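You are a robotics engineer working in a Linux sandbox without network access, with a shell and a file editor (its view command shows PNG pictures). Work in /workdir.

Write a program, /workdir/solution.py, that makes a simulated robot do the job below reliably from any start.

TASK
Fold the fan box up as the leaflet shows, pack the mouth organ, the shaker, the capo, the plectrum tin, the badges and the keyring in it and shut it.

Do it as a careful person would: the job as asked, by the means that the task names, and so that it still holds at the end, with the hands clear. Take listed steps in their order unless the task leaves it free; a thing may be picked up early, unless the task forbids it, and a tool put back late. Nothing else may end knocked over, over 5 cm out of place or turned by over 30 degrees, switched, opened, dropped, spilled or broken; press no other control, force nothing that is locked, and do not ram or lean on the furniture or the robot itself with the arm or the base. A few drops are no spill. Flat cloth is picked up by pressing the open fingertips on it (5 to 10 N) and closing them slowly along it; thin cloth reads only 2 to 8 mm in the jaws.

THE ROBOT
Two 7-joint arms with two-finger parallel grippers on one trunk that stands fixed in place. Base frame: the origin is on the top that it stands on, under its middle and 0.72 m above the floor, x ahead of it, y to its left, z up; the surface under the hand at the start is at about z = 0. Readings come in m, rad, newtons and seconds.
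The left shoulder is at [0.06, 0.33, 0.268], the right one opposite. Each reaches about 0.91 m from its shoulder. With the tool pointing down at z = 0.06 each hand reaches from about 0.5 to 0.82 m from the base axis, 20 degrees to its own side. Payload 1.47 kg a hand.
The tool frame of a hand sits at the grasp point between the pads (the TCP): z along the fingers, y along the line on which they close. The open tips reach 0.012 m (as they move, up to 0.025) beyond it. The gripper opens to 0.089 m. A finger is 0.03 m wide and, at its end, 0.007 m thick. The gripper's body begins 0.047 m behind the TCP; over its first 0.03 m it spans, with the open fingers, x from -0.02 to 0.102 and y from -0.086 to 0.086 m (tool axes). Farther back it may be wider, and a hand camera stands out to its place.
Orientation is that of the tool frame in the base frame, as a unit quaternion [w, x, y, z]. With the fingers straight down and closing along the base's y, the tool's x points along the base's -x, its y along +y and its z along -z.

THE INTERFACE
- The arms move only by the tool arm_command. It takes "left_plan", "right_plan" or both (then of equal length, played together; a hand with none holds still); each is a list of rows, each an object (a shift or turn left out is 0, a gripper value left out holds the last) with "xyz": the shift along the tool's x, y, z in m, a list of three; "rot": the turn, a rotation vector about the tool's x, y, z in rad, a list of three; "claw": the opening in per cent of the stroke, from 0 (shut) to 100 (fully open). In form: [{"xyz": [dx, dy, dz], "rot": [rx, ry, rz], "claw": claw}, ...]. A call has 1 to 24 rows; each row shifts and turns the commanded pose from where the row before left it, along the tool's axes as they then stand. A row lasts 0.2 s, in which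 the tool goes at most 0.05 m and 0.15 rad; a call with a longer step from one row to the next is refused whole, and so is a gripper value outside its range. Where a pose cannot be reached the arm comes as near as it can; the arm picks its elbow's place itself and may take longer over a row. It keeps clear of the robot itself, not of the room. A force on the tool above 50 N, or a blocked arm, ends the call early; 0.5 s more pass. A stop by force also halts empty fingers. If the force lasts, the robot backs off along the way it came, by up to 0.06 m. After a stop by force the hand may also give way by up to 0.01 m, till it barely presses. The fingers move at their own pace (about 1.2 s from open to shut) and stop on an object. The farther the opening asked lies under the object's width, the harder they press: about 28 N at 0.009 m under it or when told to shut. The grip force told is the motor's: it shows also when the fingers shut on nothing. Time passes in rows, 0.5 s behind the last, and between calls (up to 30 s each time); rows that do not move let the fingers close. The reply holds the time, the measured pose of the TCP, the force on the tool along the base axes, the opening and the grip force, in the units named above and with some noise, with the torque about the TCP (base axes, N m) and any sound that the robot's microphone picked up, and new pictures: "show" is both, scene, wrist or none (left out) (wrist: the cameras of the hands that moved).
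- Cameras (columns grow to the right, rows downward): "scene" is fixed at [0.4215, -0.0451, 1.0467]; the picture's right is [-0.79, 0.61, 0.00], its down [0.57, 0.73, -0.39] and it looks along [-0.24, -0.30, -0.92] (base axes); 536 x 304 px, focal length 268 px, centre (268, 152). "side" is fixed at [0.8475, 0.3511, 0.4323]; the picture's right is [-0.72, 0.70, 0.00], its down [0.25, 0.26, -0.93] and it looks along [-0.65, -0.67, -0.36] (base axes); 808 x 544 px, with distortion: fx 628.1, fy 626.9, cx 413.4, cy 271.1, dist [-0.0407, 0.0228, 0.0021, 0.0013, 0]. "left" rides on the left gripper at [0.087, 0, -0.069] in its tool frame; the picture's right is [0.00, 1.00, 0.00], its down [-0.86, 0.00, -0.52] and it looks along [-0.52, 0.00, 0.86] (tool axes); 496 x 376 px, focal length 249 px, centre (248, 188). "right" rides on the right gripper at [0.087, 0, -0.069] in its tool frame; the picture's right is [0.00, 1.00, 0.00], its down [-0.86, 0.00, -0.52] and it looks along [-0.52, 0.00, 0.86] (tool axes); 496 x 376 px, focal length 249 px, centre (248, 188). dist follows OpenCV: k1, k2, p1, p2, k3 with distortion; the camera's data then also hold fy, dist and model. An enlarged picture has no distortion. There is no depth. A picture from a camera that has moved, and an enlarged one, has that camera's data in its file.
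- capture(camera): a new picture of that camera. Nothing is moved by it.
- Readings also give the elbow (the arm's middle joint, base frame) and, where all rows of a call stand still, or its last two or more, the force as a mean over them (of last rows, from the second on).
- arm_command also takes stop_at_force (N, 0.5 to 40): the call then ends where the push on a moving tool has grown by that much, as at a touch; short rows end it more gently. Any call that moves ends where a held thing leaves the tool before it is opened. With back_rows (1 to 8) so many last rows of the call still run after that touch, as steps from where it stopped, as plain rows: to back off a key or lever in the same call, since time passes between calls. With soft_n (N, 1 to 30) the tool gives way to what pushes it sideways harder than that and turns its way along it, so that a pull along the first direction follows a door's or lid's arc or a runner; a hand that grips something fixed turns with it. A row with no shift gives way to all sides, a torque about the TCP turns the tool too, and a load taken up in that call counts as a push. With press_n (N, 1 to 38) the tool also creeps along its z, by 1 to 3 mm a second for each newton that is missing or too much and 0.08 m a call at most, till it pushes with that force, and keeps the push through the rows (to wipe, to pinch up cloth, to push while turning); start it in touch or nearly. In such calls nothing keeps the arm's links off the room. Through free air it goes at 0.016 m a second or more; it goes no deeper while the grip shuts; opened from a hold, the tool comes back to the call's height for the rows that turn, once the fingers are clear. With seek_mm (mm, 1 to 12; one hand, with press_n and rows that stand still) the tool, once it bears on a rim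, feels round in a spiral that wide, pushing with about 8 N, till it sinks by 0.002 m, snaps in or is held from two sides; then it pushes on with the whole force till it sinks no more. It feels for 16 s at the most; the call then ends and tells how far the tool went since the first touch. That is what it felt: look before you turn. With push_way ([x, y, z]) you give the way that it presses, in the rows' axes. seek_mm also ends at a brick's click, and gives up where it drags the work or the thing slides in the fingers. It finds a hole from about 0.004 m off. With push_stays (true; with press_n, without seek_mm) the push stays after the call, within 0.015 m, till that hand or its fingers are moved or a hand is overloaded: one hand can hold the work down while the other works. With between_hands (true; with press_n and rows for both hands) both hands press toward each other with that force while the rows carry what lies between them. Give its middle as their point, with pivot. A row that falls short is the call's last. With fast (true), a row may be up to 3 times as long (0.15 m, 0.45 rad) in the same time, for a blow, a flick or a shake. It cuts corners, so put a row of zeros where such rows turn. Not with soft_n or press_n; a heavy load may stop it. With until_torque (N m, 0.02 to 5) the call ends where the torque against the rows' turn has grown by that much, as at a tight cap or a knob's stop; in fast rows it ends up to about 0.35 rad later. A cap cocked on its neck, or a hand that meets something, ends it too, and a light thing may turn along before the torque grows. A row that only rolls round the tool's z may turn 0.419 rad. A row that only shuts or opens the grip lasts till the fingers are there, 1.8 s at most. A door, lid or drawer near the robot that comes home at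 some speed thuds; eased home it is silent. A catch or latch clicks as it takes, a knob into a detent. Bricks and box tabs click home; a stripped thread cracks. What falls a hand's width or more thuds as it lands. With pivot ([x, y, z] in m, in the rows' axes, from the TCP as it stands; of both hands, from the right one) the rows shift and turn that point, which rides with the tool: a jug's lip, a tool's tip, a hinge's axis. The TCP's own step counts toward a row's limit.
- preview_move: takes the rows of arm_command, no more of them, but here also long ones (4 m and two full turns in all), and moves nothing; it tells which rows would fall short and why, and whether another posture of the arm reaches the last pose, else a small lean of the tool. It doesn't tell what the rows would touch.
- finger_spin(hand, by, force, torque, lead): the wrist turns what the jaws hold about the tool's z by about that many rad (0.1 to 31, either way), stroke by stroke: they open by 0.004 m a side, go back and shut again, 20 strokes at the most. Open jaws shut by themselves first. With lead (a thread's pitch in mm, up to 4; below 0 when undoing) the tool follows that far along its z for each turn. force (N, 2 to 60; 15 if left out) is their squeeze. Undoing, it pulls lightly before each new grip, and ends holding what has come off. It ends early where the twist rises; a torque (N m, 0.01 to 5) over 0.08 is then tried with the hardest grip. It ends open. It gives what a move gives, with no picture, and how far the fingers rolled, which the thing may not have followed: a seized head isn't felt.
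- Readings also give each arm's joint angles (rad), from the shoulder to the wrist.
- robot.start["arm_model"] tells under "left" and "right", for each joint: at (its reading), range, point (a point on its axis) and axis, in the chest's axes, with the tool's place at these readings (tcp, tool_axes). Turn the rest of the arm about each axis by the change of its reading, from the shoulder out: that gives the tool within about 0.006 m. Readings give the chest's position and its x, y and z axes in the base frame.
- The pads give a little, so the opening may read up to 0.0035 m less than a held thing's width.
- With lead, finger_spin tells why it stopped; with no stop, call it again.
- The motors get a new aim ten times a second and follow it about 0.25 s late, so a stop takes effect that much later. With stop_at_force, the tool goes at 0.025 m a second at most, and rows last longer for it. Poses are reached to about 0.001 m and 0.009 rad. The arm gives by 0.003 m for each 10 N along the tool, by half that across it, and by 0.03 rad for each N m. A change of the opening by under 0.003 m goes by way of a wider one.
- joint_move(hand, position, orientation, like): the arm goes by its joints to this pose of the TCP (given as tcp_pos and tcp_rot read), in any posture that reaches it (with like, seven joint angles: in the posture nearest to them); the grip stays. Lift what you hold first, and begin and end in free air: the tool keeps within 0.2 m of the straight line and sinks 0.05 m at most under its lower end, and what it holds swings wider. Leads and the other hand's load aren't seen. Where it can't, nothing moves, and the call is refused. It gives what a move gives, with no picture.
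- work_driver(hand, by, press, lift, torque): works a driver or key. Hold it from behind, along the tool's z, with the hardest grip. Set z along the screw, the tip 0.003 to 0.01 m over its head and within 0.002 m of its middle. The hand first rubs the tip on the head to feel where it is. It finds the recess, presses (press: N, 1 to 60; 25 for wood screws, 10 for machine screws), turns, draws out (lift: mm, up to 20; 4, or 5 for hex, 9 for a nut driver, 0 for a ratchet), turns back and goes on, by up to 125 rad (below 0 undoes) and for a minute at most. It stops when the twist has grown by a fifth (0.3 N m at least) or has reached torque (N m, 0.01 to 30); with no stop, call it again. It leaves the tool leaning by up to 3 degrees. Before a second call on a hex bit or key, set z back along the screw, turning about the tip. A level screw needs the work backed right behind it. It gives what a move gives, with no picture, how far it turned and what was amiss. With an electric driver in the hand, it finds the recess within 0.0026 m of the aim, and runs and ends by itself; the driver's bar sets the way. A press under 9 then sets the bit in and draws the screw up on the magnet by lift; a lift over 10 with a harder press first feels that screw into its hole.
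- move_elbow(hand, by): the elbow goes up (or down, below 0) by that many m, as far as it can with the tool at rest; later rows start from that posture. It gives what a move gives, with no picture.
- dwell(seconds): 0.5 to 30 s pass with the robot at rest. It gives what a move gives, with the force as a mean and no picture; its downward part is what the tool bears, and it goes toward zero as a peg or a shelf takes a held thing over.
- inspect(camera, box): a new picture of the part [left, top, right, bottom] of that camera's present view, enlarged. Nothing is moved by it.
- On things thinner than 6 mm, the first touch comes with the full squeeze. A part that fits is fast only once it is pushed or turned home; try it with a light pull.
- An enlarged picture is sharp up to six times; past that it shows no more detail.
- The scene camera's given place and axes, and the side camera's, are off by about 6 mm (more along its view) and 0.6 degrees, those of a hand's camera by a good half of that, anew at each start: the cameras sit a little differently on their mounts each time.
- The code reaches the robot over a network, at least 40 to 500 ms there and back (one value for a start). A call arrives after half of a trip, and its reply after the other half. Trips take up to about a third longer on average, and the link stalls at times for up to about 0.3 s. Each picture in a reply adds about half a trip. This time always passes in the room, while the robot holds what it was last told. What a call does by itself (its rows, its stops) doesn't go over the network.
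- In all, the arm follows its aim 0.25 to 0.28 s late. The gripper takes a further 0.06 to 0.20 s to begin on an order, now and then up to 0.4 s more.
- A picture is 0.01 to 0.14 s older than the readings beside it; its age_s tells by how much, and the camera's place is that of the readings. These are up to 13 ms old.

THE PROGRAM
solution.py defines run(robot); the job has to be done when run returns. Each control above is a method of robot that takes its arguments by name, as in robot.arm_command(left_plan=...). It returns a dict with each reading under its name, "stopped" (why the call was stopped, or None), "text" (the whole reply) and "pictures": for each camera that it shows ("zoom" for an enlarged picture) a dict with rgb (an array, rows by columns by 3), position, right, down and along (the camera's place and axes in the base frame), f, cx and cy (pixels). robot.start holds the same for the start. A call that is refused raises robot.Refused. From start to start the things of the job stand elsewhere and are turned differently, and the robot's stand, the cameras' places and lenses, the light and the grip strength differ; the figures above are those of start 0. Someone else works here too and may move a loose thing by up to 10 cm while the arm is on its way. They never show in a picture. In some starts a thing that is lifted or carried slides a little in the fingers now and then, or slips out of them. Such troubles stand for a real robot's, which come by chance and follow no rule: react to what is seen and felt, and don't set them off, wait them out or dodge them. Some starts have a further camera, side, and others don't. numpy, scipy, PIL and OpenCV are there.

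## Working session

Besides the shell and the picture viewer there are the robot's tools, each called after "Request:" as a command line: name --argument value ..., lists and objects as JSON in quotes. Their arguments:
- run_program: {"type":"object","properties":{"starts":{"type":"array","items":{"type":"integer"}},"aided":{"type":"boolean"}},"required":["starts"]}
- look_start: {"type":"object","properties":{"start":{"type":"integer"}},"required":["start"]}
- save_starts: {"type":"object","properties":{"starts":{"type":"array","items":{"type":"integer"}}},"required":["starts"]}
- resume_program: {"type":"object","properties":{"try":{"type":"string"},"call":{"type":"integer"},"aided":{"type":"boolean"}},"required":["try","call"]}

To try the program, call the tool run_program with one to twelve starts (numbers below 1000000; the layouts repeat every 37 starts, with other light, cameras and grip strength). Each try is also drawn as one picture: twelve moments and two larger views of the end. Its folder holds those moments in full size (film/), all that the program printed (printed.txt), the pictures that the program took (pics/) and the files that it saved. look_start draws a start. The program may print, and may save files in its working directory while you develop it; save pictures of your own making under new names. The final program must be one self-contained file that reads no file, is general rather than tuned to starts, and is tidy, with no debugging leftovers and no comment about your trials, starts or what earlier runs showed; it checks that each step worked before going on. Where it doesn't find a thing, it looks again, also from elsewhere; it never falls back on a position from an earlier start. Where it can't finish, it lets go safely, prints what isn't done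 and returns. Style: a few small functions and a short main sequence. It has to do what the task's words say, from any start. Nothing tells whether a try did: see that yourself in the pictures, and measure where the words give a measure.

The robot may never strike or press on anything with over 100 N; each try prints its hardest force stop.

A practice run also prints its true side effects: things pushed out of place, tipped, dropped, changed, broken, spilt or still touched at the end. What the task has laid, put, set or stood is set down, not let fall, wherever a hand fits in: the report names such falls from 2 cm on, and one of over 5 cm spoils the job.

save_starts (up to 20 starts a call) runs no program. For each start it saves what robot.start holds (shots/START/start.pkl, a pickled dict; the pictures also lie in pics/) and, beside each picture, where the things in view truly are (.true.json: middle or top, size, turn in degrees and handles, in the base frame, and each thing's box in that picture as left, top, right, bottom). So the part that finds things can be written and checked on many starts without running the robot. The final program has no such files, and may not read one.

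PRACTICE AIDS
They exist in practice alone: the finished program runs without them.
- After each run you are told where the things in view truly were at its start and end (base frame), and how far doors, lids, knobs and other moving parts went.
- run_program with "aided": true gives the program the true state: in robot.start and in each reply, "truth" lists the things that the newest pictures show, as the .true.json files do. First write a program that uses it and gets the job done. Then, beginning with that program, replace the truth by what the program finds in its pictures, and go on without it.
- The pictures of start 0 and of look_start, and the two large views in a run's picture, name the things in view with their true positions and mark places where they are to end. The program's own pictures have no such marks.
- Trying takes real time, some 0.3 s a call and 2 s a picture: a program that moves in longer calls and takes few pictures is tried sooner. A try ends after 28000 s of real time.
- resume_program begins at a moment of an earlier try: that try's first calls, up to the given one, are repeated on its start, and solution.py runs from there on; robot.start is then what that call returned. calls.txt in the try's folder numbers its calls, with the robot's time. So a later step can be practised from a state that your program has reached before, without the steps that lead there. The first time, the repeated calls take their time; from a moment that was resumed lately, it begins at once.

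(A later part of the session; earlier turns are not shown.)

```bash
    return BOARD[2] if bench.desk.depth(bench.desk.board, point) > 0 else CARD * on_card


def spot(bench, view, item, near, reach):
    """Notes where the view shows the item, if it does."""
    score, place = find_item(view, item, near, reach, bottom_at(bench, near))
    if score > 0.5:
        bench.places[item] = place
    return score > 0.5


def seek(bench, item):
    """Looks for the item on the board, in the box and between the two."""
    board, box = bench.desk.middle_of_board, bench.box.c
    for target in (board, box, (board + box) / 2, board + 0.1 * X, board - 0.1 * Y, board + 0.1 * Y, bench.box.point(0.2 * Y)):
        view = bench.view_from_above(target, bench.arms.height + 0.08)
        for other in ITEMS:
            if other not in bench.places:
                spot(bench, view, other, target, 0.2)
        if item in bench.places:
            return
    raise Trouble('the %s is not to be seen' % item.name)


def slot_of(item, frame, flip=0):
    return Frame(*frame.point([*item.slot[:2], 0])[:2], frame.yaw + item.slot[2] + flip)


def is_packed(bench, item):
    if item not in bench.places:
        return False
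    place, slot = bench.places[item], slot_of(item, bench.box)
    askew = abs(sin(place.yaw - slot.yaw)) * (item.size[0] - item.size[1])
    return np.linalg.norm(place.c - slot.c) + askew / 2 < 0.012


def carry(take, put, z=0.105):
    """From above one pose to above the other, in an arc round the nearer arm's foot."""
    first, last, foot = lifted(take, z), lifted(put, z), np.array([0.06, 0.33 * np.sign(take.p[1]), z])
    (r0, a0), (r1, a1) = ((np.linalg.norm(d), np.degrees(np.arctan2(d[1], d[0]))) for d in (first.p - foot, last.p - foot))
    w = rotvec(put.R @ take.R.T)
    return [Pose(foot + (r0 + (r1 - r0) * t) * (turn(Z, a0 + (a1 - a0) * t) @ X), Rotation.from_rotvec(w * t).as_matrix() @ take.R, None)
            for t in np.linspace(0, 1, 7)]


def pack_ways(bench, item, frame):
    """Pairs of poses at which the item is taken and set down, and what speaks against each."""
    width, place = item.size[1], bench.places.get(item) or Frame(*bench.desk.middle_of_board[:2], 0)
    upright = frame.point(bench.box.local([p for p in bench.box.points() if p[2] > 0.02]))
    grips = [tips_at(0.004 * Z, leaning(camera, slant, 0), width) for camera in (1, -1) for slant in (0, -15, 15, -30, 30)]
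    places = [Frame(*place.c[:2], place.yaw + turned) for turned in ((0, 45, 90, 135) if item.size[0] == width else (0,))]
    ways = [(at.pose(moved(grip, bottom_at(bench, place.c) * Z)), slot_of(item, frame, flip).pose(moved(grip, CARD * Z)))
            for at in places for grip in grips if grip.R[2, 0] > -0.3 for flip in (0, 180)]
    return ways, np.array([0.05 * tilt(put) + (not all(clears(lifted(put, z), upright) for z in (0, 0.07, 0.11, 0.15))) for _, put in ways])


def plan_pack(item, bench, frame):
    ways, costs = pack_ways(bench, item, frame)
    paths = [[pose._replace(o=item.size[1] + 0.016) for pose in [lifted(take), take, *carry(take, put), put]] for take, put in ways]
    things, lid = bench.planner.things, [[*frame.point(p), 0.01] for p in bench.box.local(bench.box.points()[::3]) if p[2] > 0.06]
    bench.planner.things = np.vstack([bench.desk.sheet_balls, *lid])
    plan = bench.planner.alone(paths, costs)
    bench.planner.things = things
    return plan._replace(room=plan.room - (costs[plan.index] >= 1)), ways[plan.index]


def take_up(bench, item, plan, take):
    """Looks once more from close above the item and grips it; returns the poses for taking it and setting it down."""
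    arms, hand, before, o = bench.arms, plan.hand, bench.places.pop(item), item.size[1] + 0.018
    arms.park(other_hand(hand))
    arms.over(plan, take._replace(o=OPEN))
    arms.go(hand, lifted(take)._replace(o=None))
    if not spot(bench, bench.picture(hand), item, before.c, 0.13) or np.linalg.norm(bench.places[item].c - before.c) > 0.02:
        raise Trouble('the %s has been moved' % item.name)
    bench.places[item] = Frame(*bench.places[item].c[:2], before.yaw + (bench.places[item].yaw - before.yaw + 90) % 180 - 90)
    take, put = pack_ways(bench, item, bench.box)[0][plan.index]
    arms.grip(hand, o)
    arms.go(hand, lifted(take, take.p[2] + 0.03)._replace(o=o))
    arms.go(hand, take._replace(o=o), stop_at_force=6)
    del bench.places[item]
    if not 0.012 < arms.grip(hand, 0) < item.size[1] + 0.006:
        arms.grip(hand, o)
        raise Trouble('the fingers missed the %s' % item.name)
    return take, put


def pack(item, bench):
    arms = bench.arms
    if item not in bench.places:
        return seek(bench, item)
    plan, (take, _) = plan_pack(item, bench, bench.box)
    hand, (take, put) = plan.hand, take_up(bench, item, plan, take)
    try:
        arms.go(hand, carry(take, put) + [lifted(put, put.p[2] + 0.025)._replace(o=None)], carrying=True)
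        arms.move(hand, moved(put, -0.002 * Z)._replace(o=None), carrying=True, stop_at_force=4)
    finally:
        arms.grip(hand, max(arms.pose(hand).o, item.size[1] - 0.002) + 0.008)
    arms.rise(hand)
    view = bench.picture(hand)
    bench.know(fit([view], bench.box, reaches=(8, 4, 2)))
    spot(bench, view, item, slot_of(item, bench.box).c, 0.05)
E
cat > dev/shut.py <<'E'


# ---------------------------------------------------------------- shutting

def tuck_ways():
    """Astride the lid's front crease, one fingertip lowers the lid while the other tucks the flap in."""
    def rear(wall, lid):
        return on_lid(wall, lid, 0, -0.018, CARD / 2)

    def astride(lid, flap):
        chord = rear(88, lid) - on_lid(88, lid, flap, 0.026, CARD / 2)
        return rear(88, lid), np.degrees(np.arctan2(chord[2], chord[1])), np.linalg.norm(chord)
    take = [astride(lid, flap) for lid, flap in ((54, 62), (64, 55))]
    tuck = [astride(lid, flap) for lid, flap in ((66, 62), (69, 75), (72, 90), (75, 102), (78, 102), (81, 98))]
    home = [(rear(89, lid), lean, 0.036) for lid, lean in ((82, 20), (85, 5), (91, 0))]
    return [[[finger_at(point, 1, leaning(camera, slant, lean), o) for point, lean, o in stroke] for stroke in (take, tuck, home)]
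            for camera in (1, -1) for slant in (0, -15, 15)]


def swing_ways():
    """Shut fingertips swing the lid over from behind, and then stand behind the back wall."""
    steps = ((15, 0, 0.163), (28, 4, 0.163), (40, 7, 0.163), (52, 10, 0.158), (64, 12, 0.143), (76, 14, 0.125),
             (86, 18, 0.108), (88, 30, 0.105), (88, 45, 0.105), (88, 60, 0.105))
    turns = [turn(Y, slant) @ down(camera, Y, 35) for camera in (X, -X, Y) for slant in (0, -15, 15, -30, 30)]
    return [[[Pose(on_lid(wall, lid, 0, s - 0.1731, 0.011) - R[:, 2] * tip(0), R, 0) for wall, lid, s in steps],
             [against(np.array([0, 0.0925, 0.03]), -Y, R)]] for R in turns]


def plan_shut(tucks, swings, bench, frame):
    costs = 0.03 * np.add.outer([tilt(way[-1][-1]) for way in tucks], [tilt(way[0][0]) for way in swings])
    return bench.planner.together([[frame.pose(pose) for pose in outline(way)] for way in tucks],
                                  [[frame.pose(pose) for pose in [lifted(swing[0]), *swing[::3], *stop]] for swing, stop in swings], costs, 2)


def shut(tucks, swings, bench):
    arms, back, (work, hold) = bench.arms, bench.box.R @ Y, plan_shut(tucks, swings, bench, bench.box)
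    take, tuck, home, swing, (stop,) = ([bench.box.pose(pose) for pose in stroke] for stroke in tucks[work.index] + swings[hold.index])
    arms.park(work.hand)
    bench.approach(hold, moved(swing[0], back * 0.03))
    arms.go(hold.hand, [moved(swing[0], back * 0.03), swing[0]])
    arms.go(hold.hand, swing[1:], step=0.015)
    arms.over(work, take[0], other_holds=True)
    arms.go(work.hand, take, step=0.015)
    arms.go(hold.hand, [moved(swing[-1], 0.12 * back), moved(stop, back * 0.025)])
    arms.go(hold.hand, stop, step=0.006, rest=2)
    for pose in tuck + home:
        arms.go(work.hand, pose, step=0.008, rest=2)
        if np.linalg.norm(arms.force(work.hand)) > 20:
            raise Trouble('the lid jams')
    arms.rise(work.hand)
    arms.shift(hold.hand, back * 0.02, step=0.006)
E
cat > dev/main.py <<'E'


# ---------------------------------------------------------------- the job

def fold(name, job, act, least, choices=None):
    """The step that is done once the named panel stands at the least angle."""
    return Step(name, name, lambda bench, frame: bench.plan(job, frame), lambda bench: act(bench, job, name),
                lambda bench: bench.box[name] > least, choices or [angles(name, 0, 130)])


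def flap(name, width, along, inside, least):
    ears = [angles(ear, -60, 20, 8) for ear, panel in PANELS.items() if panel.parent == name]
    return fold(name, scoop_job(name, width, along, inside, round_crease(0, 96, width - 0.008)), scoop, least, [angles(name, 0, 130)] + ears)


def stages():
    """The steps in the leaflet's order; within a stage the order is free."""
    sides = ('right', 'left')
    fronts = [crossed(angles('front wall', 0, 96), [{'rim': rim, 'inner wall': inner} for rim, inner in ((0, 0), (15, 8), (18, 46), (45, 70), (85, 95))])]
    backs = [crossed(angles('back wall', 0, 90, 10), crossed(angles('lid', 0, 90, 10), [{'flap': 45}])) + [{'back wall': 89, 'lid': 92, 'flap': a} for a in (60, 88)],
             angles('flap', 20, 110)]
    front = scoop_job('front wall', 0.1055, (0,), (0.15, 0.2), round_crease(0, 96, 0.098, 0.078), 0.085, 48)
    ways = tuck_ways(), swing_ways()
    return [[flap(side + ' side', 0.051, (-0.05, 0, 0.05), (0.115, 0.14), 78) for side in sides],
            *([fold(name, ear_job(name), fold_ear, 68, [angles(name, -50, 130)]) for name in (side + ear for side in sides)]
              for ear in (' front ear', ' back ear')),
            [fold('front wall', front, partial(scoop, newtons=12), 28, fronts)],
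            [fold('inner wall', curl_job(), curl, 0, fronts)._replace(done=lambda bench: bench.box['rim'] + bench.box['inner wall'] > 45)],
            [fold(name, square_job(name), square, 0)._replace(done=lambda bench, name=name: name in bench.squared)
             for name in (side + ' side' for side in sides)],
            [fold('front wall', lock_job(), lock, 0, fronts)._replace(
                name='tabs', done=lambda bench: 'front wall' in walls(bench.box) and bench.arms.heard.count('click') >= 2)],
            [flap(side + ' wing', 0.0425, (-0.014, 0.016, 0.046), (0.085, 0.115), 84) for side in sides],
            [flap('flap', 0.0425, (-0.03, 0, 0.03), (0.115, 0.14), 30)],
            [fold('back wall', back_job(), raise_back, 18, backs)],
            *([Step(item.name, 'floor', partial(plan_pack, item), partial(pack, item), partial(is_packed, item=item), None)] for item in ITEMS),
            [Step('lid', 'floor', partial(plan_shut, *ways), partial(shut, *ways),
                  lambda bench: min(bench.box[name] for name in ('back wall', 'lid', 'flap')) > 78, backs)]]


def work_through(bench, stage, later):
    """Does a step of the stage, or makes room for one, and looks at what came of it, till all are done."""
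    trouble = 'the card does not stay'
    for _ in range(4 + 3 * len(stage)):
        rooms = [(step.plan(bench, bench.box)[0].room, step) for step in stage if not step.done(bench)]
        if not rooms:
            return
        rooms.sort(key=lambda r: -r[0])
        room, step = rooms[0]
        try:
            if room > ROOM:
                step.act(bench)
            else:
                bench.make_room([step for _, step in rooms] + later)
        except Trouble as error:
            trouble = error
        if step.choices is not None or room <= ROOM:
            bench.look(step.choices if room > ROOM else ())
    raise Trouble(trouble)


def run(robot):
    bench, todo = Bench(robot), stages()
    try:
        bench.survey()
        while todo:
            work_through(bench, todo[0], sum(todo[1:], []))
            todo.pop(0)
    except Trouble as trouble:
        print('Stopped, because %s. Not done: %s.' % (trouble, ', '.join(step.name for step in sum(todo, []))))
    for hand in HANDS:
        bench.arms.rise(hand)
E
sed -i 's/        self.planner = self.arms.planner/        self.planner, self.squared = self.arms.planner, set()/' dev/bench.py
cat > dev/trace.py <<'E'


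# ================================================================ development overlay
import time as _time, pickle as _pickle, traceback as _tb
from PIL import Image
np.set_printoptions(suppress=True, precision=4, linewidth=200)
_F, _B, TRUTH, _T0 = [], [], {}, _time.time()
SHORT = {n: ''.join(w[0] for w in n.split()) for n in NAMES}; SHORT.update({'lid': 'lid', 'flap': 'flap', 'rim': 'rim'})
TRUE_NAME = {'rim': 'wall top', 'flap': 'lid flap', 'left wing': 'left lid wing', 'right wing': 'right lid wing'}
def log(*a, loud=False):
    if not _F: _F.append(open('log.txt', 'w'))
    s = 't%4.0f n%3d ' % (_B[0].arms.reading['time'] if _B else 0, _N[0]) + ' '.join(str(x) for x in a)
    _F[0].write(s + '\n'); _F[0].flush()
    if loud: print(s[:150])
_N = [0]
def _wrap(owner, name, after=None, before=None):
    table = globals() if owner is None else None
    f = table[name] if table else getattr(owner, name)
    def g(*a, **k):
        if before: before(*a, **k)
        r = f(*a, **k)
        if after: after(r, *a, **k)
        return r
    table.__setitem__(name, g) if table else setattr(owner, name, g)
Frame.__repr__ = lambda f: '(%.4f, %.4f, %.1f)' % (f.c[0], f.c[1], f.yaw)
def _trouble(self, *a): Exception.__init__(self, *a); log('TROUBLE', *a, loud=True)
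Trouble.__init__ = _trouble
_wrap(Bench, '__init__', after=lambda r, b, robot: _B.append(b))
def _called(r, arms, control, **k):
    _N[0] += 1
    for t in r.get('truth') or []: TRUTH[t['name']] = dict(t, n=_N[0])
    for l in r['text'].split('\n'):
        if 'heard' in l or 'short' in l: log('     ', l[:200])
    if r.get('stopped'): log('      stopped', [x for x in k if 'plan' in x] or control, r['stopped'][:160])
    if control in ('arm_command', 'joint_move'):
        _C.append('n%d t%.0f %s %s ' % (_N[0], r['time'], control[:5], [x[0] + str(len(v)) for x, v in k.items() if 'plan' in x] or k['hand'][0]) + ' | '.join(
            '%s p%s F%s o%.4f' % (h[0], np.array(r[h + '_tcp_pos']), arms.force(h), r[h + '_opening']) for h in HANDS) + '\n')
        open('moves.txt', 'a').write(_C[-1])
_C = []
_wrap(Arms, 'call', after=_called)
_V = []
def _pic(view, bench, hand): _V.append((_N[0], hand, view))
_wrap(Bench, 'picture', after=_pic)
def _overlay(view, box):
    im = view.picture['rgb'].copy(); m, k, px, n, off, c = seen_edges(view, box, 3)
    for p, o, cc in zip(px.round().astype(int), off, c): im[p[1], p[0]] = (255, 255, 0) if cc > 0.2 else (255, 0, 0)
    return im
def _known(r, bench, box):
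    t = TRUTH.get('fan box'); fresh = lambda t: t and t['n'] > _N[0] - 3
    s = ' '.join('%s=%.0f' % (SHORT[n], box[n]) + ('/%.0f' % tt['now'] if fresh(tt) else '') for n in NAMES[1:]
                 for tt in [TRUTH.get('fan box ' + TRUE_NAME.get(n, n))] if abs(box[n]) > 3 or fresh(tt) and abs(tt['now']) > 3)
    views = [v for n, h, v in _V[-2:] if n > _N[0] - 2]
    log('  box', box, 'agree %.2f' % agreement(views, box) if views else '', '' if not fresh(t) else 'err %s %.1f' % (((box.c - t['centre'])[:2] * 1000).round(1), (box.yaw - t['yaw'] + 180) % 360 - 180), s)
    if views: Image.fromarray(np.hstack([_overlay(v, box) for v in views])).save('%04d_look.jpg' % _N[0], quality=92)
    _pickle.dump(dict(box=(*box.c[:2], box.yaw, box.angles), lenses={h: tuple(l) for h, l in bench.lenses.items()}, desk=bench.desk.__dict__ if _N[0] < 60 else None, squared=bench.squared,
                      places={i.name: (*p.c[:2], p.yaw) for i, p in bench.places.items()}, truth=TRUTH,
                      views=[(h, v.picture, v.clear.astype(np.float16)) for n, h, v in _V[-2:]]), open('%04d_state.pkl' % _N[0], 'wb'))
    del _V[:-2]
_wrap(Bench, 'know', after=_known)
def _planned(r, bench, job, *a):
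    pass
def _reach(bench, job, *a):
    w, h = bench.plan(job, bench.box); log('  plan', w.hand, w.index, h and h.index, 'room %.3f' % w.room)
_wrap(None, 'hold_and_reach', before=_reach)
_wrap(None, 'work_through', before=lambda b, stage, later: log('STAGE', [s.name for s in stage], 'real %.0f' % (_time.time() - _T0)))
_wrap(Bench, 'station', after=lambda r, b, steps, patience: log('  station', [s.name for s in steps], r, 'real %.0f' % (_time.time() - _T0)))
_wrap(None, 'push_edge', after=lambda r, arms, hand, *a: log('    edge', r and round(r, 4), arms.force(hand)))
_wrap(None, 'find_item', after=lambda r, v, item, *a: log('    item', item.name, '%.2f' % r[0], r[1], TRUTH.get(item.name, {}).get('centre', ''), TRUTH.get(item.name, {}).get('yaw', '')))
_wrap(None, 'take_up', before=lambda b, item, plan, take: log('  take', item.name, plan.hand, plan.index, 'room %.3f' % plan.room))
_wrap(Bench, 'approach', after=lambda r, b, *a: log('    approach %.2f' % agreement([_V[-1][2]], b.box, 5)))
_run = run
def run(robot):
    try: _run(robot)
    except Exception: log(_tb.format_exc()); print(_tb.format_exc()[-600:])
    log('END real %.0f' % (_time.time() - _T0), loud=True)
E
cat > build.sh <<'E'
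#!/bin/bash
cd /workdir; cat dev/core.py dev/card.py dev/see.py dev/desk.py dev/bench.py dev/fold.py dev/pack.py dev/shut.py dev/main.py > final.py; cat final.py "$@" > solution.py; python3 -m py_compile solution.py && wc -l final.py
E
chmod +x build.sh; ./build.sh dev/trace.py; OMP_NUM_THREADS=1 python3 /tmp/d.py | tail -2
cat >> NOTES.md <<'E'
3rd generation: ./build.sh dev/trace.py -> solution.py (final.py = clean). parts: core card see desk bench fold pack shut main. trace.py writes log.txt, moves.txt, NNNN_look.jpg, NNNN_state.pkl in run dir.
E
```

```text
1469 final.py
15 [0.066 0.158 0.   ] 177.0 [0.068, 0.158, 0.002] 177.0 0.93 [0.28  0.575 0.   ] [0.281, 0.578, 0.004] 203 36 edge 0.670 0.0 2.4
18 [ 0.161 -0.131  0.   ] 6.7 [0.163, -0.13, 0.002] 7.0 0.96 [ 0.105 -0.6    0.   ] [0.107, -0.6, 0.004] 0 36 edge 0.360 0.0 2.0
```

```bash
cd /workdir && wc -l dev/{core,card,see,desk,bench,fold,pack,shut,main,trace}.py && cat build.sh && cat dev/core.py
```

```text
  401 dev/core.py
  108 dev/card.py
  148 dev/see.py
  125 dev/desk.py
  205 dev/bench.py
  251 dev/fold.py
  108 dev/pack.py
   51 dev/shut.py
   72 dev/main.py
   75 dev/trace.py
 1544 total
#!/bin/bash
cd /workdir; cat dev/core.py dev/card.py dev/see.py dev/desk.py dev/bench.py dev/fold.py dev/pack.py dev/shut.py dev/main.py > final.py; cat final.py "$@" > solution.py; python3 -m py_compile solution.py && wc -l final.py
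"""Folds the fan box as its leaflet shows, packs the six gifts in it and shuts it.

The hand cameras fit a jointed model of the box to its edges before and after every step. One hand holds
the card down while the other folds, and the box is slid to where both arms have room for the next step.
"""
import re
from collections import namedtuple
from contextlib import contextmanager
from functools import partial

import cv2
import numpy as np
from scipy.optimize import least_squares
from scipy.spatial.distance import cdist
from scipy.spatial.transform import Rotation

HANDS = ('left', 'right')
X, Y, Z = np.eye(3)
OPEN = 0.0888
Pose = namedtuple('Pose', 'p R o')


class Trouble(Exception):
    """A step that could not be done."""


# ---------------------------------------------------------------- geometry

def unit(v):
    return np.asarray(v, float) / np.linalg.norm(v)


def turn(axis, degrees):
    return Rotation.from_rotvec(unit(axis) * np.radians(degrees)).as_matrix()


def rotvec(R):
    return Rotation.from_matrix(R).as_rotvec()


def sin(degrees):
    return np.sin(np.radians(degrees))


def cos(degrees):
    return np.cos(np.radians(degrees))


def down(camera_side, lean_to=X, lean=0):
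    """Fingers down, the hand camera on the given side, the hand leaning toward lean_to."""
    R = np.column_stack([unit(camera_side), np.cross(-Z, unit(camera_side)), -Z])
    return turn(np.cross(Z, lean_to), lean) @ R


def tip(o):
    """How far the fingertips reach beyond the TCP at opening o."""
    return np.sqrt(0.055 ** 2 - (o / 2 - 0.009) ** 2) - 0.02974


def tips_at(point, R, o=0.0, pad=None):
    """The pose with the lowest fingertip corner at the point's height. The middle between the
    tips lies over the point or, with pad, the gripping edge of the finger on that side."""
    side = 0 if pad is None else np.sign(R[:, 1] @ pad)
    p = point - R @ [0, side * o / 2, tip(o)]
    p[2] = point[2] - (R[2, 2] * tip(o) - abs(R[2, 0]) * 0.014 - abs(R[2, 1]) * (o / 2 + 0.006))
    return Pose(p, R, o)


def tilt(pose):
    return 1 + pose.R[2, 2]


def moved(pose, by):
    return pose._replace(p=pose.p + by)


def lifted(pose, z=0.15):
    """The pose drawn back along the fingers to a height at which the hand travels."""
    return pose._replace(p=pose.p + pose.R[:, 2] * max(0, z - pose.p[2]) / pose.R[2, 2])


class Frame:
    """A place and a turn on the desk."""

    def __init__(self, x, y, yaw):
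        self.c, self.yaw, self.R = np.array([x, y, 0.0]), yaw, turn(Z, yaw)

    def point(self, p):
        return np.asarray(p) @ self.R.T + self.c

    def local(self, p):
        return (np.asarray(p) - self.c) @ self.R

    def pose(self, pose):
        return Pose(self.point(pose.p), self.R @ pose.R, pose.o)

    def toward(self, goal, count):
        """Frames on the way from this one to the goal, both included."""
        turned = (goal.yaw - self.yaw + 180) % 360 - 180
        return [Frame(*(self.c + (goal.c - self.c) * t)[:2], self.yaw + turned * t) for t in np.linspace(0, 1, count)]


# ---------------------------------------------------------------- arm model

class ArmModel:
    """Kinematics of one arm and balls that enclose it, for many postures at once."""

    def __init__(self, start, hand):
        model, chest = start['arm_model'][hand], np.array(start['chest position'])
        self.q0, (self.low, self.high) = np.array(model['at']), np.array(model['range']).T
        self.points, self.axes = np.array(model['point']) + chest, np.array([unit(a) for a in model['axis']])
        self.tcp, self.R0 = np.array(model['tcp']) + chest, np.array(model['tool_axes']).T
        self.cross = np.array([np.cross(a, np.eye(3)).T for a in self.axes])
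        self.foot = self.points[0] * [1, 1, 0]

    def forward(self, q):
        R, t = np.tile(np.eye(3), (len(q), 1, 1)), np.zeros((len(q), 3))
        points, axes = [], []
        for point, axis, K, a in zip(self.points, self.axes, self.cross, (q - self.q0).T[:, :, None, None]):
            points.append(R @ point + t)
            axes.append(R @ axis)
            R = R @ (np.eye(3) + np.sin(a) * K + (1 - np.cos(a)) * (K @ K))
            t = points[-1] - R @ point
        return R @ self.tcp + t, R @ self.R0, np.stack(points, 1), np.stack(axes, 1)

    def natural(self, p, R):
        """Elbow-up postures near the given poses, from which to solve."""
        wrist = p - 0.2 * R[:, :, 2] - self.foot
        q = np.tile([0, 0.2, 0, 2.0, 0, 0.9, 0], (len(p), 1))
        q[:, 0] = np.sign(self.axes[0, 2]) * np.arctan2(wrist[:, 1], wrist[:, 0])
        _, now, _, axes = self.forward(q)
        d = now.transpose(0, 2, 1) @ R
        q[:, 6] = np.arctan2(d[:, 1, 0] - d[:, 0, 1], d[:, 0, 0] + d[:, 1, 1]) * np.sign(axes[0, 6] @ now[0, :, 2])
        return np.clip(q, self.low, self.high)

    def solve(self, p, R, q, rounds):
        """Postures for the poses, and how much room each has to its limits (below 0: not reached)."""
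        for _ in range(rounds):
            x, now, points, axes = self.forward(q)
            d = R @ now.transpose(0, 2, 1)
            w = (d - d.transpose(0, 2, 1))[:, [2, 0, 1], [1, 2, 0]]
            twice_sin = np.linalg.norm(w, axis=1) + 1e-12
            error = np.hstack([p - x, 0.3 * w * (np.arctan2(twice_sin, np.trace(d, 0, 1, 2) - 1) / twice_sin)[:, None]])
            size = np.linalg.norm(error, axis=1, keepdims=True)
            J = np.concatenate([np.cross(axes, x[:, None] - points), 0.3 * axes], 2)
            JJ = J.transpose(0, 2, 1) @ J
            step = J @ np.linalg.solve(JJ + 1e-4 * np.eye(6), (error * np.minimum(1, 0.15 / (size + 1e-9)))[..., None])
            q = np.clip(q + step[..., 0], self.low, self.high)
        to_limit = np.minimum(q - self.low, self.high - q).min(1)
        room = np.minimum(0.2 * (to_limit - 0.04), np.sqrt(np.linalg.eigvalsh(JJ)[:, 0].clip(0)) - 0.025)
        return q, np.where(size[:, 0] < 0.001, room, -0.02 - size[:, 0])

    def balls(self, q, o):
        """Centres and radii; those of the hand come first."""
        x, R, points, _ = self.forward(q)
        local = np.tile(HAND[:, :3], (len(q), 1, 1))
        local[:, :4, 1] += np.outer(o, [0.5, -0.5, 0.37, -0.37])
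        shoulder, elbow, wrist = points[:, 1], points[:, 3], points[:, 5]
        arm = [wrist + (elbow - wrist) * t for t in (0, 0.25, 0.5, 0.75, 1)]
        arm += [elbow + (shoulder - elbow) * t for t in (0.33, 0.67)]
        centres = np.concatenate([x[:, None] + local @ R.transpose(0, 2, 1), np.stack(arm, 1)], 1)
        return centres, np.r_[HAND[:, 3], 0.07, 0.065, 0.06, 0.07, 0.085, 0.08, 0.08]

    def column(self, shoulder):
        return np.array([[*self.foot[:2], z, r] for z, r in ((0.02, 0.065), (0.08, 0.06), (0.14, 0.06), (0.2, 0.07), (0.27, shoulder))])


HAND = np.array([[0, 0.005, 0, 0.018], [0, -0.005, 0, 0.018], [0, 0.03, -0.05, 0.025], [0, -0.03, -0.05, 0.025],
                 [0, 0.022, -0.08, 0.035], [0, -0.022, -0.08, 0.035], [0.087, 0, -0.069, 0.026], [-0.045, 0, -0.1, 0.026],
                 [0, 0, -0.125, 0.048], [0, 0, -0.17, 0.047], [0, 0, -0.215, 0.048], [0, 0, -0.26, 0.052]])
MAST = np.array([[0, 0, 0.03, 0.06], [0, 0, 0.08, 0.055], [0.05, 0, 0.11, 0.035]]
                + [[0.03 - 0.2 * (z - 0.12), 0, z, 0.028] for z in np.arange(0.15, 0.8, 0.04)])


def gap(centres, radii, others, other_radii):
    """The least distance between the others and each set of balls (the last axis but one of centres)."""
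    d = (cdist(centres.reshape(-1, 3), others.reshape(-1, 3)) - other_radii).min(1)
    return (d.reshape(centres.shape[:-1]) - radii).min(-1)


Plan = namedtuple('Plan', 'hand index q room')


class Planner:
    """Chooses among ways of doing a move the one that leaves the arms most room."""
    ENOUGH = 0.035

    def __init__(self, start):
        self.arms = {hand: ArmModel(start, hand) for hand in HANDS}
        self.things = np.zeros((0, 4))

    def rate(self, hand, paths):
        """For equally long lists of poses: first postures, room, and the balls along each."""
        arm, other, count = self.arms[hand], self.arms[other_hand(hand)], len(paths[0])
        fixed, own = np.vstack([MAST, other.column(0.12), self.things]), arm.column(0.095)
        p, R, o = (np.array(v) for v in zip(*(pose for path in paths for pose in path)))
        first, _ = arm.solve(p[::count], R[::count], arm.natural(p[::count], R[::count]), 12)
        q, room = arm.solve(p, R, np.repeat(first, count, 0), 10)
        (centres, radii), n = arm.balls(q, o), len(HAND) + 1
        room = np.min([room, gap(centres, radii, fixed[:, :3], fixed[:, 3]), gap(centres[:, :n], radii[:n], own[:, :3], own[:, 3])], 0)
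        return first, room.reshape(-1, count).min(1), centres.reshape(len(paths), count, -1, 3), radii

    def alone(self, paths, costs=0.0, hands=HANDS):
        best = []
        for hand in hands:
            q, room, _, _ = self.rate(hand, paths)
            score = np.minimum(room, self.ENOUGH) + 0.02 * room - costs
            best.append((score.max(), Plan(hand, score.argmax(), q[score.argmax()], room[score.argmax()])))
        return max(best, key=lambda b: b[0])[1]

    def together(self, work, hold, costs=0.0, shared=1):
        """The best working path for one hand with a holding path for the other; costs[work, hold].
        The holding hand is in the last shared poses of its path during the work. Stretched arms give way
        under load, so a long reach counts as little room."""
        best, costs = [], costs + np.zeros((len(work), len(hold)))
        for hand in HANDS:
            (qw, room_w, balls_w, radii), (qh, room_h, balls_h, _) = self.rate(hand, work), self.rate(other_hand(hand), hold)
            reach_w, reach_h = (np.linalg.norm(balls[:, -1, 0, :2] - self.arms[h].foot[:2], axis=1)
                                for balls, h in ((balls_w, hand), (balls_h, other_hand(hand))))
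            room = np.minimum.outer(np.minimum(room_w, 0.32 - reach_w / 2), np.minimum(room_h, 0.32 - reach_h / 2))
            for i in np.flatnonzero(room.max(1) > 0):
                j = (room[i] > 0) & (costs[i] < 1)
                between = gap(balls_h[j, -shared:], radii, balls_w[i], np.tile(radii, balls_w.shape[1]))
                room[i, j] = np.minimum(room[i, j], between.min(1))
            room[costs >= 1] = -1
            score = np.minimum(room, self.ENOUGH) + 0.02 * room - costs
            i, j = np.unravel_index(score.argmax(), score.shape)
            best.append((score[i, j], Plan(hand, i, qw[i], room[i, j]), Plan(other_hand(hand), j, qh[j], room[i, j])))
        return max(best, key=lambda b: b[0])[1:]


def other_hand(hand):
    return HANDS[hand == 'left']


# ---------------------------------------------------------------- moving

class Arms:
    """Moves the hands through poses in the base frame and keeps the newest readings."""

    def __init__(self, robot):
        self.robot, self.reading, self.planner = robot, robot.start, Planner(robot.start)
        self.aim = {hand: self.pose(hand) for hand in HANDS}
        self.height, self.parked, self.heard = 0.15, set(), []

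    def call(self, control, **arguments):
        try:
            reply = getattr(self.robot, control)(**arguments)
        except self.robot.Refused as refusal:
            raise Trouble('%s was refused (%s)' % (control, refusal))
        if 'left_tcp_pos' in reply:
            self.reading = reply
        self.heard += re.findall(r'\w+', ' '.join(re.findall(r'heard: (.*)', reply['text'])))
        return reply

    def pose(self, hand):
        w, x, y, z = self.reading[hand + '_tcp_rot']
        return Pose(np.array(self.reading[hand + '_tcp_pos']), Rotation.from_quat([x, y, z, w]).as_matrix(),
                    self.reading[hand + '_opening'])

    def force(self, hand):
        return np.array(self.reading.get(hand + '_mean force', self.reading[hand + '_wrist_force']))

    def joints(self, hand):
        return np.array(self.reading[hand + '_joint angles'])

    def balls(self, hand):
        centres, radii = self.planner.arms[hand].balls(self.joints(hand)[None], [self.pose(hand).o])
        return np.c_[centres[0], radii]

    def to_shoulder(self, hand):
        return unit((self.planner.arms[hand].foot - self.aim[hand].p) * [1, 1, 0])

    def rows(self, hand, poses, step, rest):
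        rows, ends, now = [], [], self.aim[hand]
        for pose in poses:
            w = rotvec(now.R.T @ pose.R)
            n = max(1, int(np.ceil(max(np.linalg.norm(pose.p - now.p) / step, np.linalg.norm(w) / 0.13) - 1e-6)))
            part, shift = Rotation.from_rotvec(w / n).as_matrix(), (pose.p - now.p) / n
            for _ in range(n):
                rows.append({'xyz': (now.R.T @ shift).tolist(), 'rot': (w / n).tolist()})
                if pose.o is not None and pose.o != now.o:
                    rows[-1]['claw'] = float(np.clip(100 * pose.o / OPEN, 0, 100))
                now = Pose(now.p + shift, now.R @ part, now.o if pose.o is None else pose.o)
                ends.append(now)
        return rows + [{'xyz': [0, 0, 0]}] * rest, ends + [now] * rest

    def move(self, hand, poses, step=0.03, rest=0, carrying=False, **options):
        """Goes through the poses; returns why it stopped early, if it did."""
        self.parked.discard(hand)
        rows, ends = self.rows(hand, [poses] if isinstance(poses, Pose) else poses, step, rest)
        while rows:
            reply = self.call('arm_command', **{hand + '_plan': rows[:24]}, **options)
            self.aim[hand], why = ends[:24][-1], reply['stopped']
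            if not why and 'short by' not in reply['text']:
                rows, ends = rows[24:], ends[24:]
                continue
            self.aim[hand] = self.pose(hand)._replace(o=None)
            if carrying or 'left the tool' not in (why or ''):
                return why or 'fell short'
            row = re.search(r'row (\d+)', why)
            rows, ends = self.rows(hand, ends[int(row.group(1)) - 1 if row else len(ends[:24]) - 1:], step, 0)

    def go(self, hand, poses, **options):
        """A move that has to reach its end."""
        why = self.move(hand, poses, **options)
        if why:
            raise Trouble('the %s hand was stopped (%s)' % (hand, why))

    def shift(self, hand, by, **options):
        self.go(hand, moved(self.aim[hand], by), **options)

    def settle(self, hand, pose):
        """Goes to a pose in free air and takes up the small error with which it is reached."""
        self.go(hand, pose, rest=3)
        self.aim[hand] = self.pose(hand)._replace(o=self.aim[hand].o)

    def follow(self, hand, poses, along):
        """Goes from pose to pose and makes up for how far the arm gives in the direction along."""
        lag = 0.0
        for pose in poses:
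            self.go(hand, moved(pose, lag * along), step=0.01, rest=2)
            lag = np.clip(lag + along @ (pose.p - self.pose(hand).p), -0.012, 0.012)
            if np.linalg.norm(self.force(hand)) > 28:
                raise Trouble('the card jams under the %s hand' % hand)

    def press(self, hand, pose, push):
        """Sets the fingertips down at the pose and leaves them pushing with the force push."""
        self.settle(hand, lifted(pose, pose.p[2] + 0.008))
        idle, give = self.force(hand), np.array([0.0004, 0.0004, 0.00045])
        self.go(hand, [pose, moved(pose, give * push * 0.9 - self.to_shoulder(hand) * push[2] * 0.00013)], step=0.0025, rest=2)
        for _ in range(6):
            missing = push + self.force(hand) - idle
            if np.linalg.norm(missing) < 3 - 0.1 * push[2]:
                return
            self.shift(hand, np.clip(give * missing, -0.007, 0.007), step=0.0025, rest=2)
        raise Trouble('the %s hand finds no hold on the card' % hand)

    def grip(self, hand, o):
        self.call('arm_command', **{hand + '_plan': [{'claw': float(np.clip(100 * o / OPEN, 0, 100))}]})
        self.aim[hand] = self.aim[hand]._replace(o=o)
        return self.reading[hand + '_opening']

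    @contextmanager
    def pinching(self, hand, release):
        """Holds the card between the fingers and lets go again, come what may."""
        try:
            if self.grip(hand, 0) < 0.0012:
                raise Trouble('the %s hand missed the card' % hand)
            yield
        finally:
            self.grip(hand, release)

    def rise(self, hand):
        """Draws the hand back along its fingers, or else straight up, to the height of travel."""
        if self.aim[hand].p[2] < self.height - 0.012 and self.move(hand, lifted(self.aim[hand], self.height), step=0.04):
            self.move(hand, moved(self.aim[hand], max(0, self.height - self.aim[hand].p[2]) * Z))

    def swing(self, hand, pose, like):
        """By the joints, through free air."""
        x, y, z, w = Rotation.from_matrix(pose.R).as_quat().tolist()
        reply = self.call('joint_move', hand=hand, position=pose.p.tolist(), orientation=[w, x, y, z], like=like.tolist())
        self.parked.discard(hand)
        self.aim[hand] = pose._replace(o=self.aim[hand].o)
        if reply['stopped']:
            self.aim[hand] = self.pose(hand)._replace(o=None)
            raise Trouble('the %s hand was stopped (%s)' % (hand, reply['stopped']))

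    def park(self, hand):
        if hand not in self.parked:
            side = 1 if hand == 'left' else -1
            arm, p = self.planner.arms[hand], np.array([[0.33, side * 0.48, 0.36]])
            R = down(turn(Z, side * 27) @ X)[None]
            like, _ = arm.solve(p, R, arm.natural(p, R), 14)
            self.rise(hand)
            like[0, 6] = self.joints(hand)[6].clip(-2.8, 2.8)
            self.swing(hand, Pose(p[0], arm.forward(like)[1][0], None), like[0])
            self.parked.add(hand)

    def in_way(self, hand, q, balls):
        """Whether any of the balls lies where the arm passes on its way to the posture q."""
        way = np.linspace(self.joints(hand), q, 16)
        centres, radii = self.planner.arms[hand].balls(way, np.full(len(way), self.pose(hand).o))
        gaps = gap(centres, radii, balls[:, :3], balls[:, 3])
        return gaps.min() < min(0.004, gaps[0] - 0.002)

    def travel(self, hand, pose, q, other_holds=False):
        """Brings the hand to a pose in free air, in a posture like q and with the pose's opening."""
        arm, other = self.planner.arms[hand], other_hand(hand)
        q = arm.solve(pose.p[None], pose.R[None], q[None], 4)[0][0]
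        self.rise(hand)
        if not other_holds and self.in_way(hand, q, self.balls(other)):
            self.park(other)
        if self.in_way(hand, q, np.vstack([self.balls(other), self.planner.things])):
            self.park(hand)
        self.swing(hand, pose, q)
        if pose.o is not None and pose.o != self.aim[hand].o:
            self.grip(hand, pose.o)

    def over(self, plan, pose, other_holds=False):
        self.travel(plan.hand, lifted(pose, self.height), plan.q, other_holds)
```

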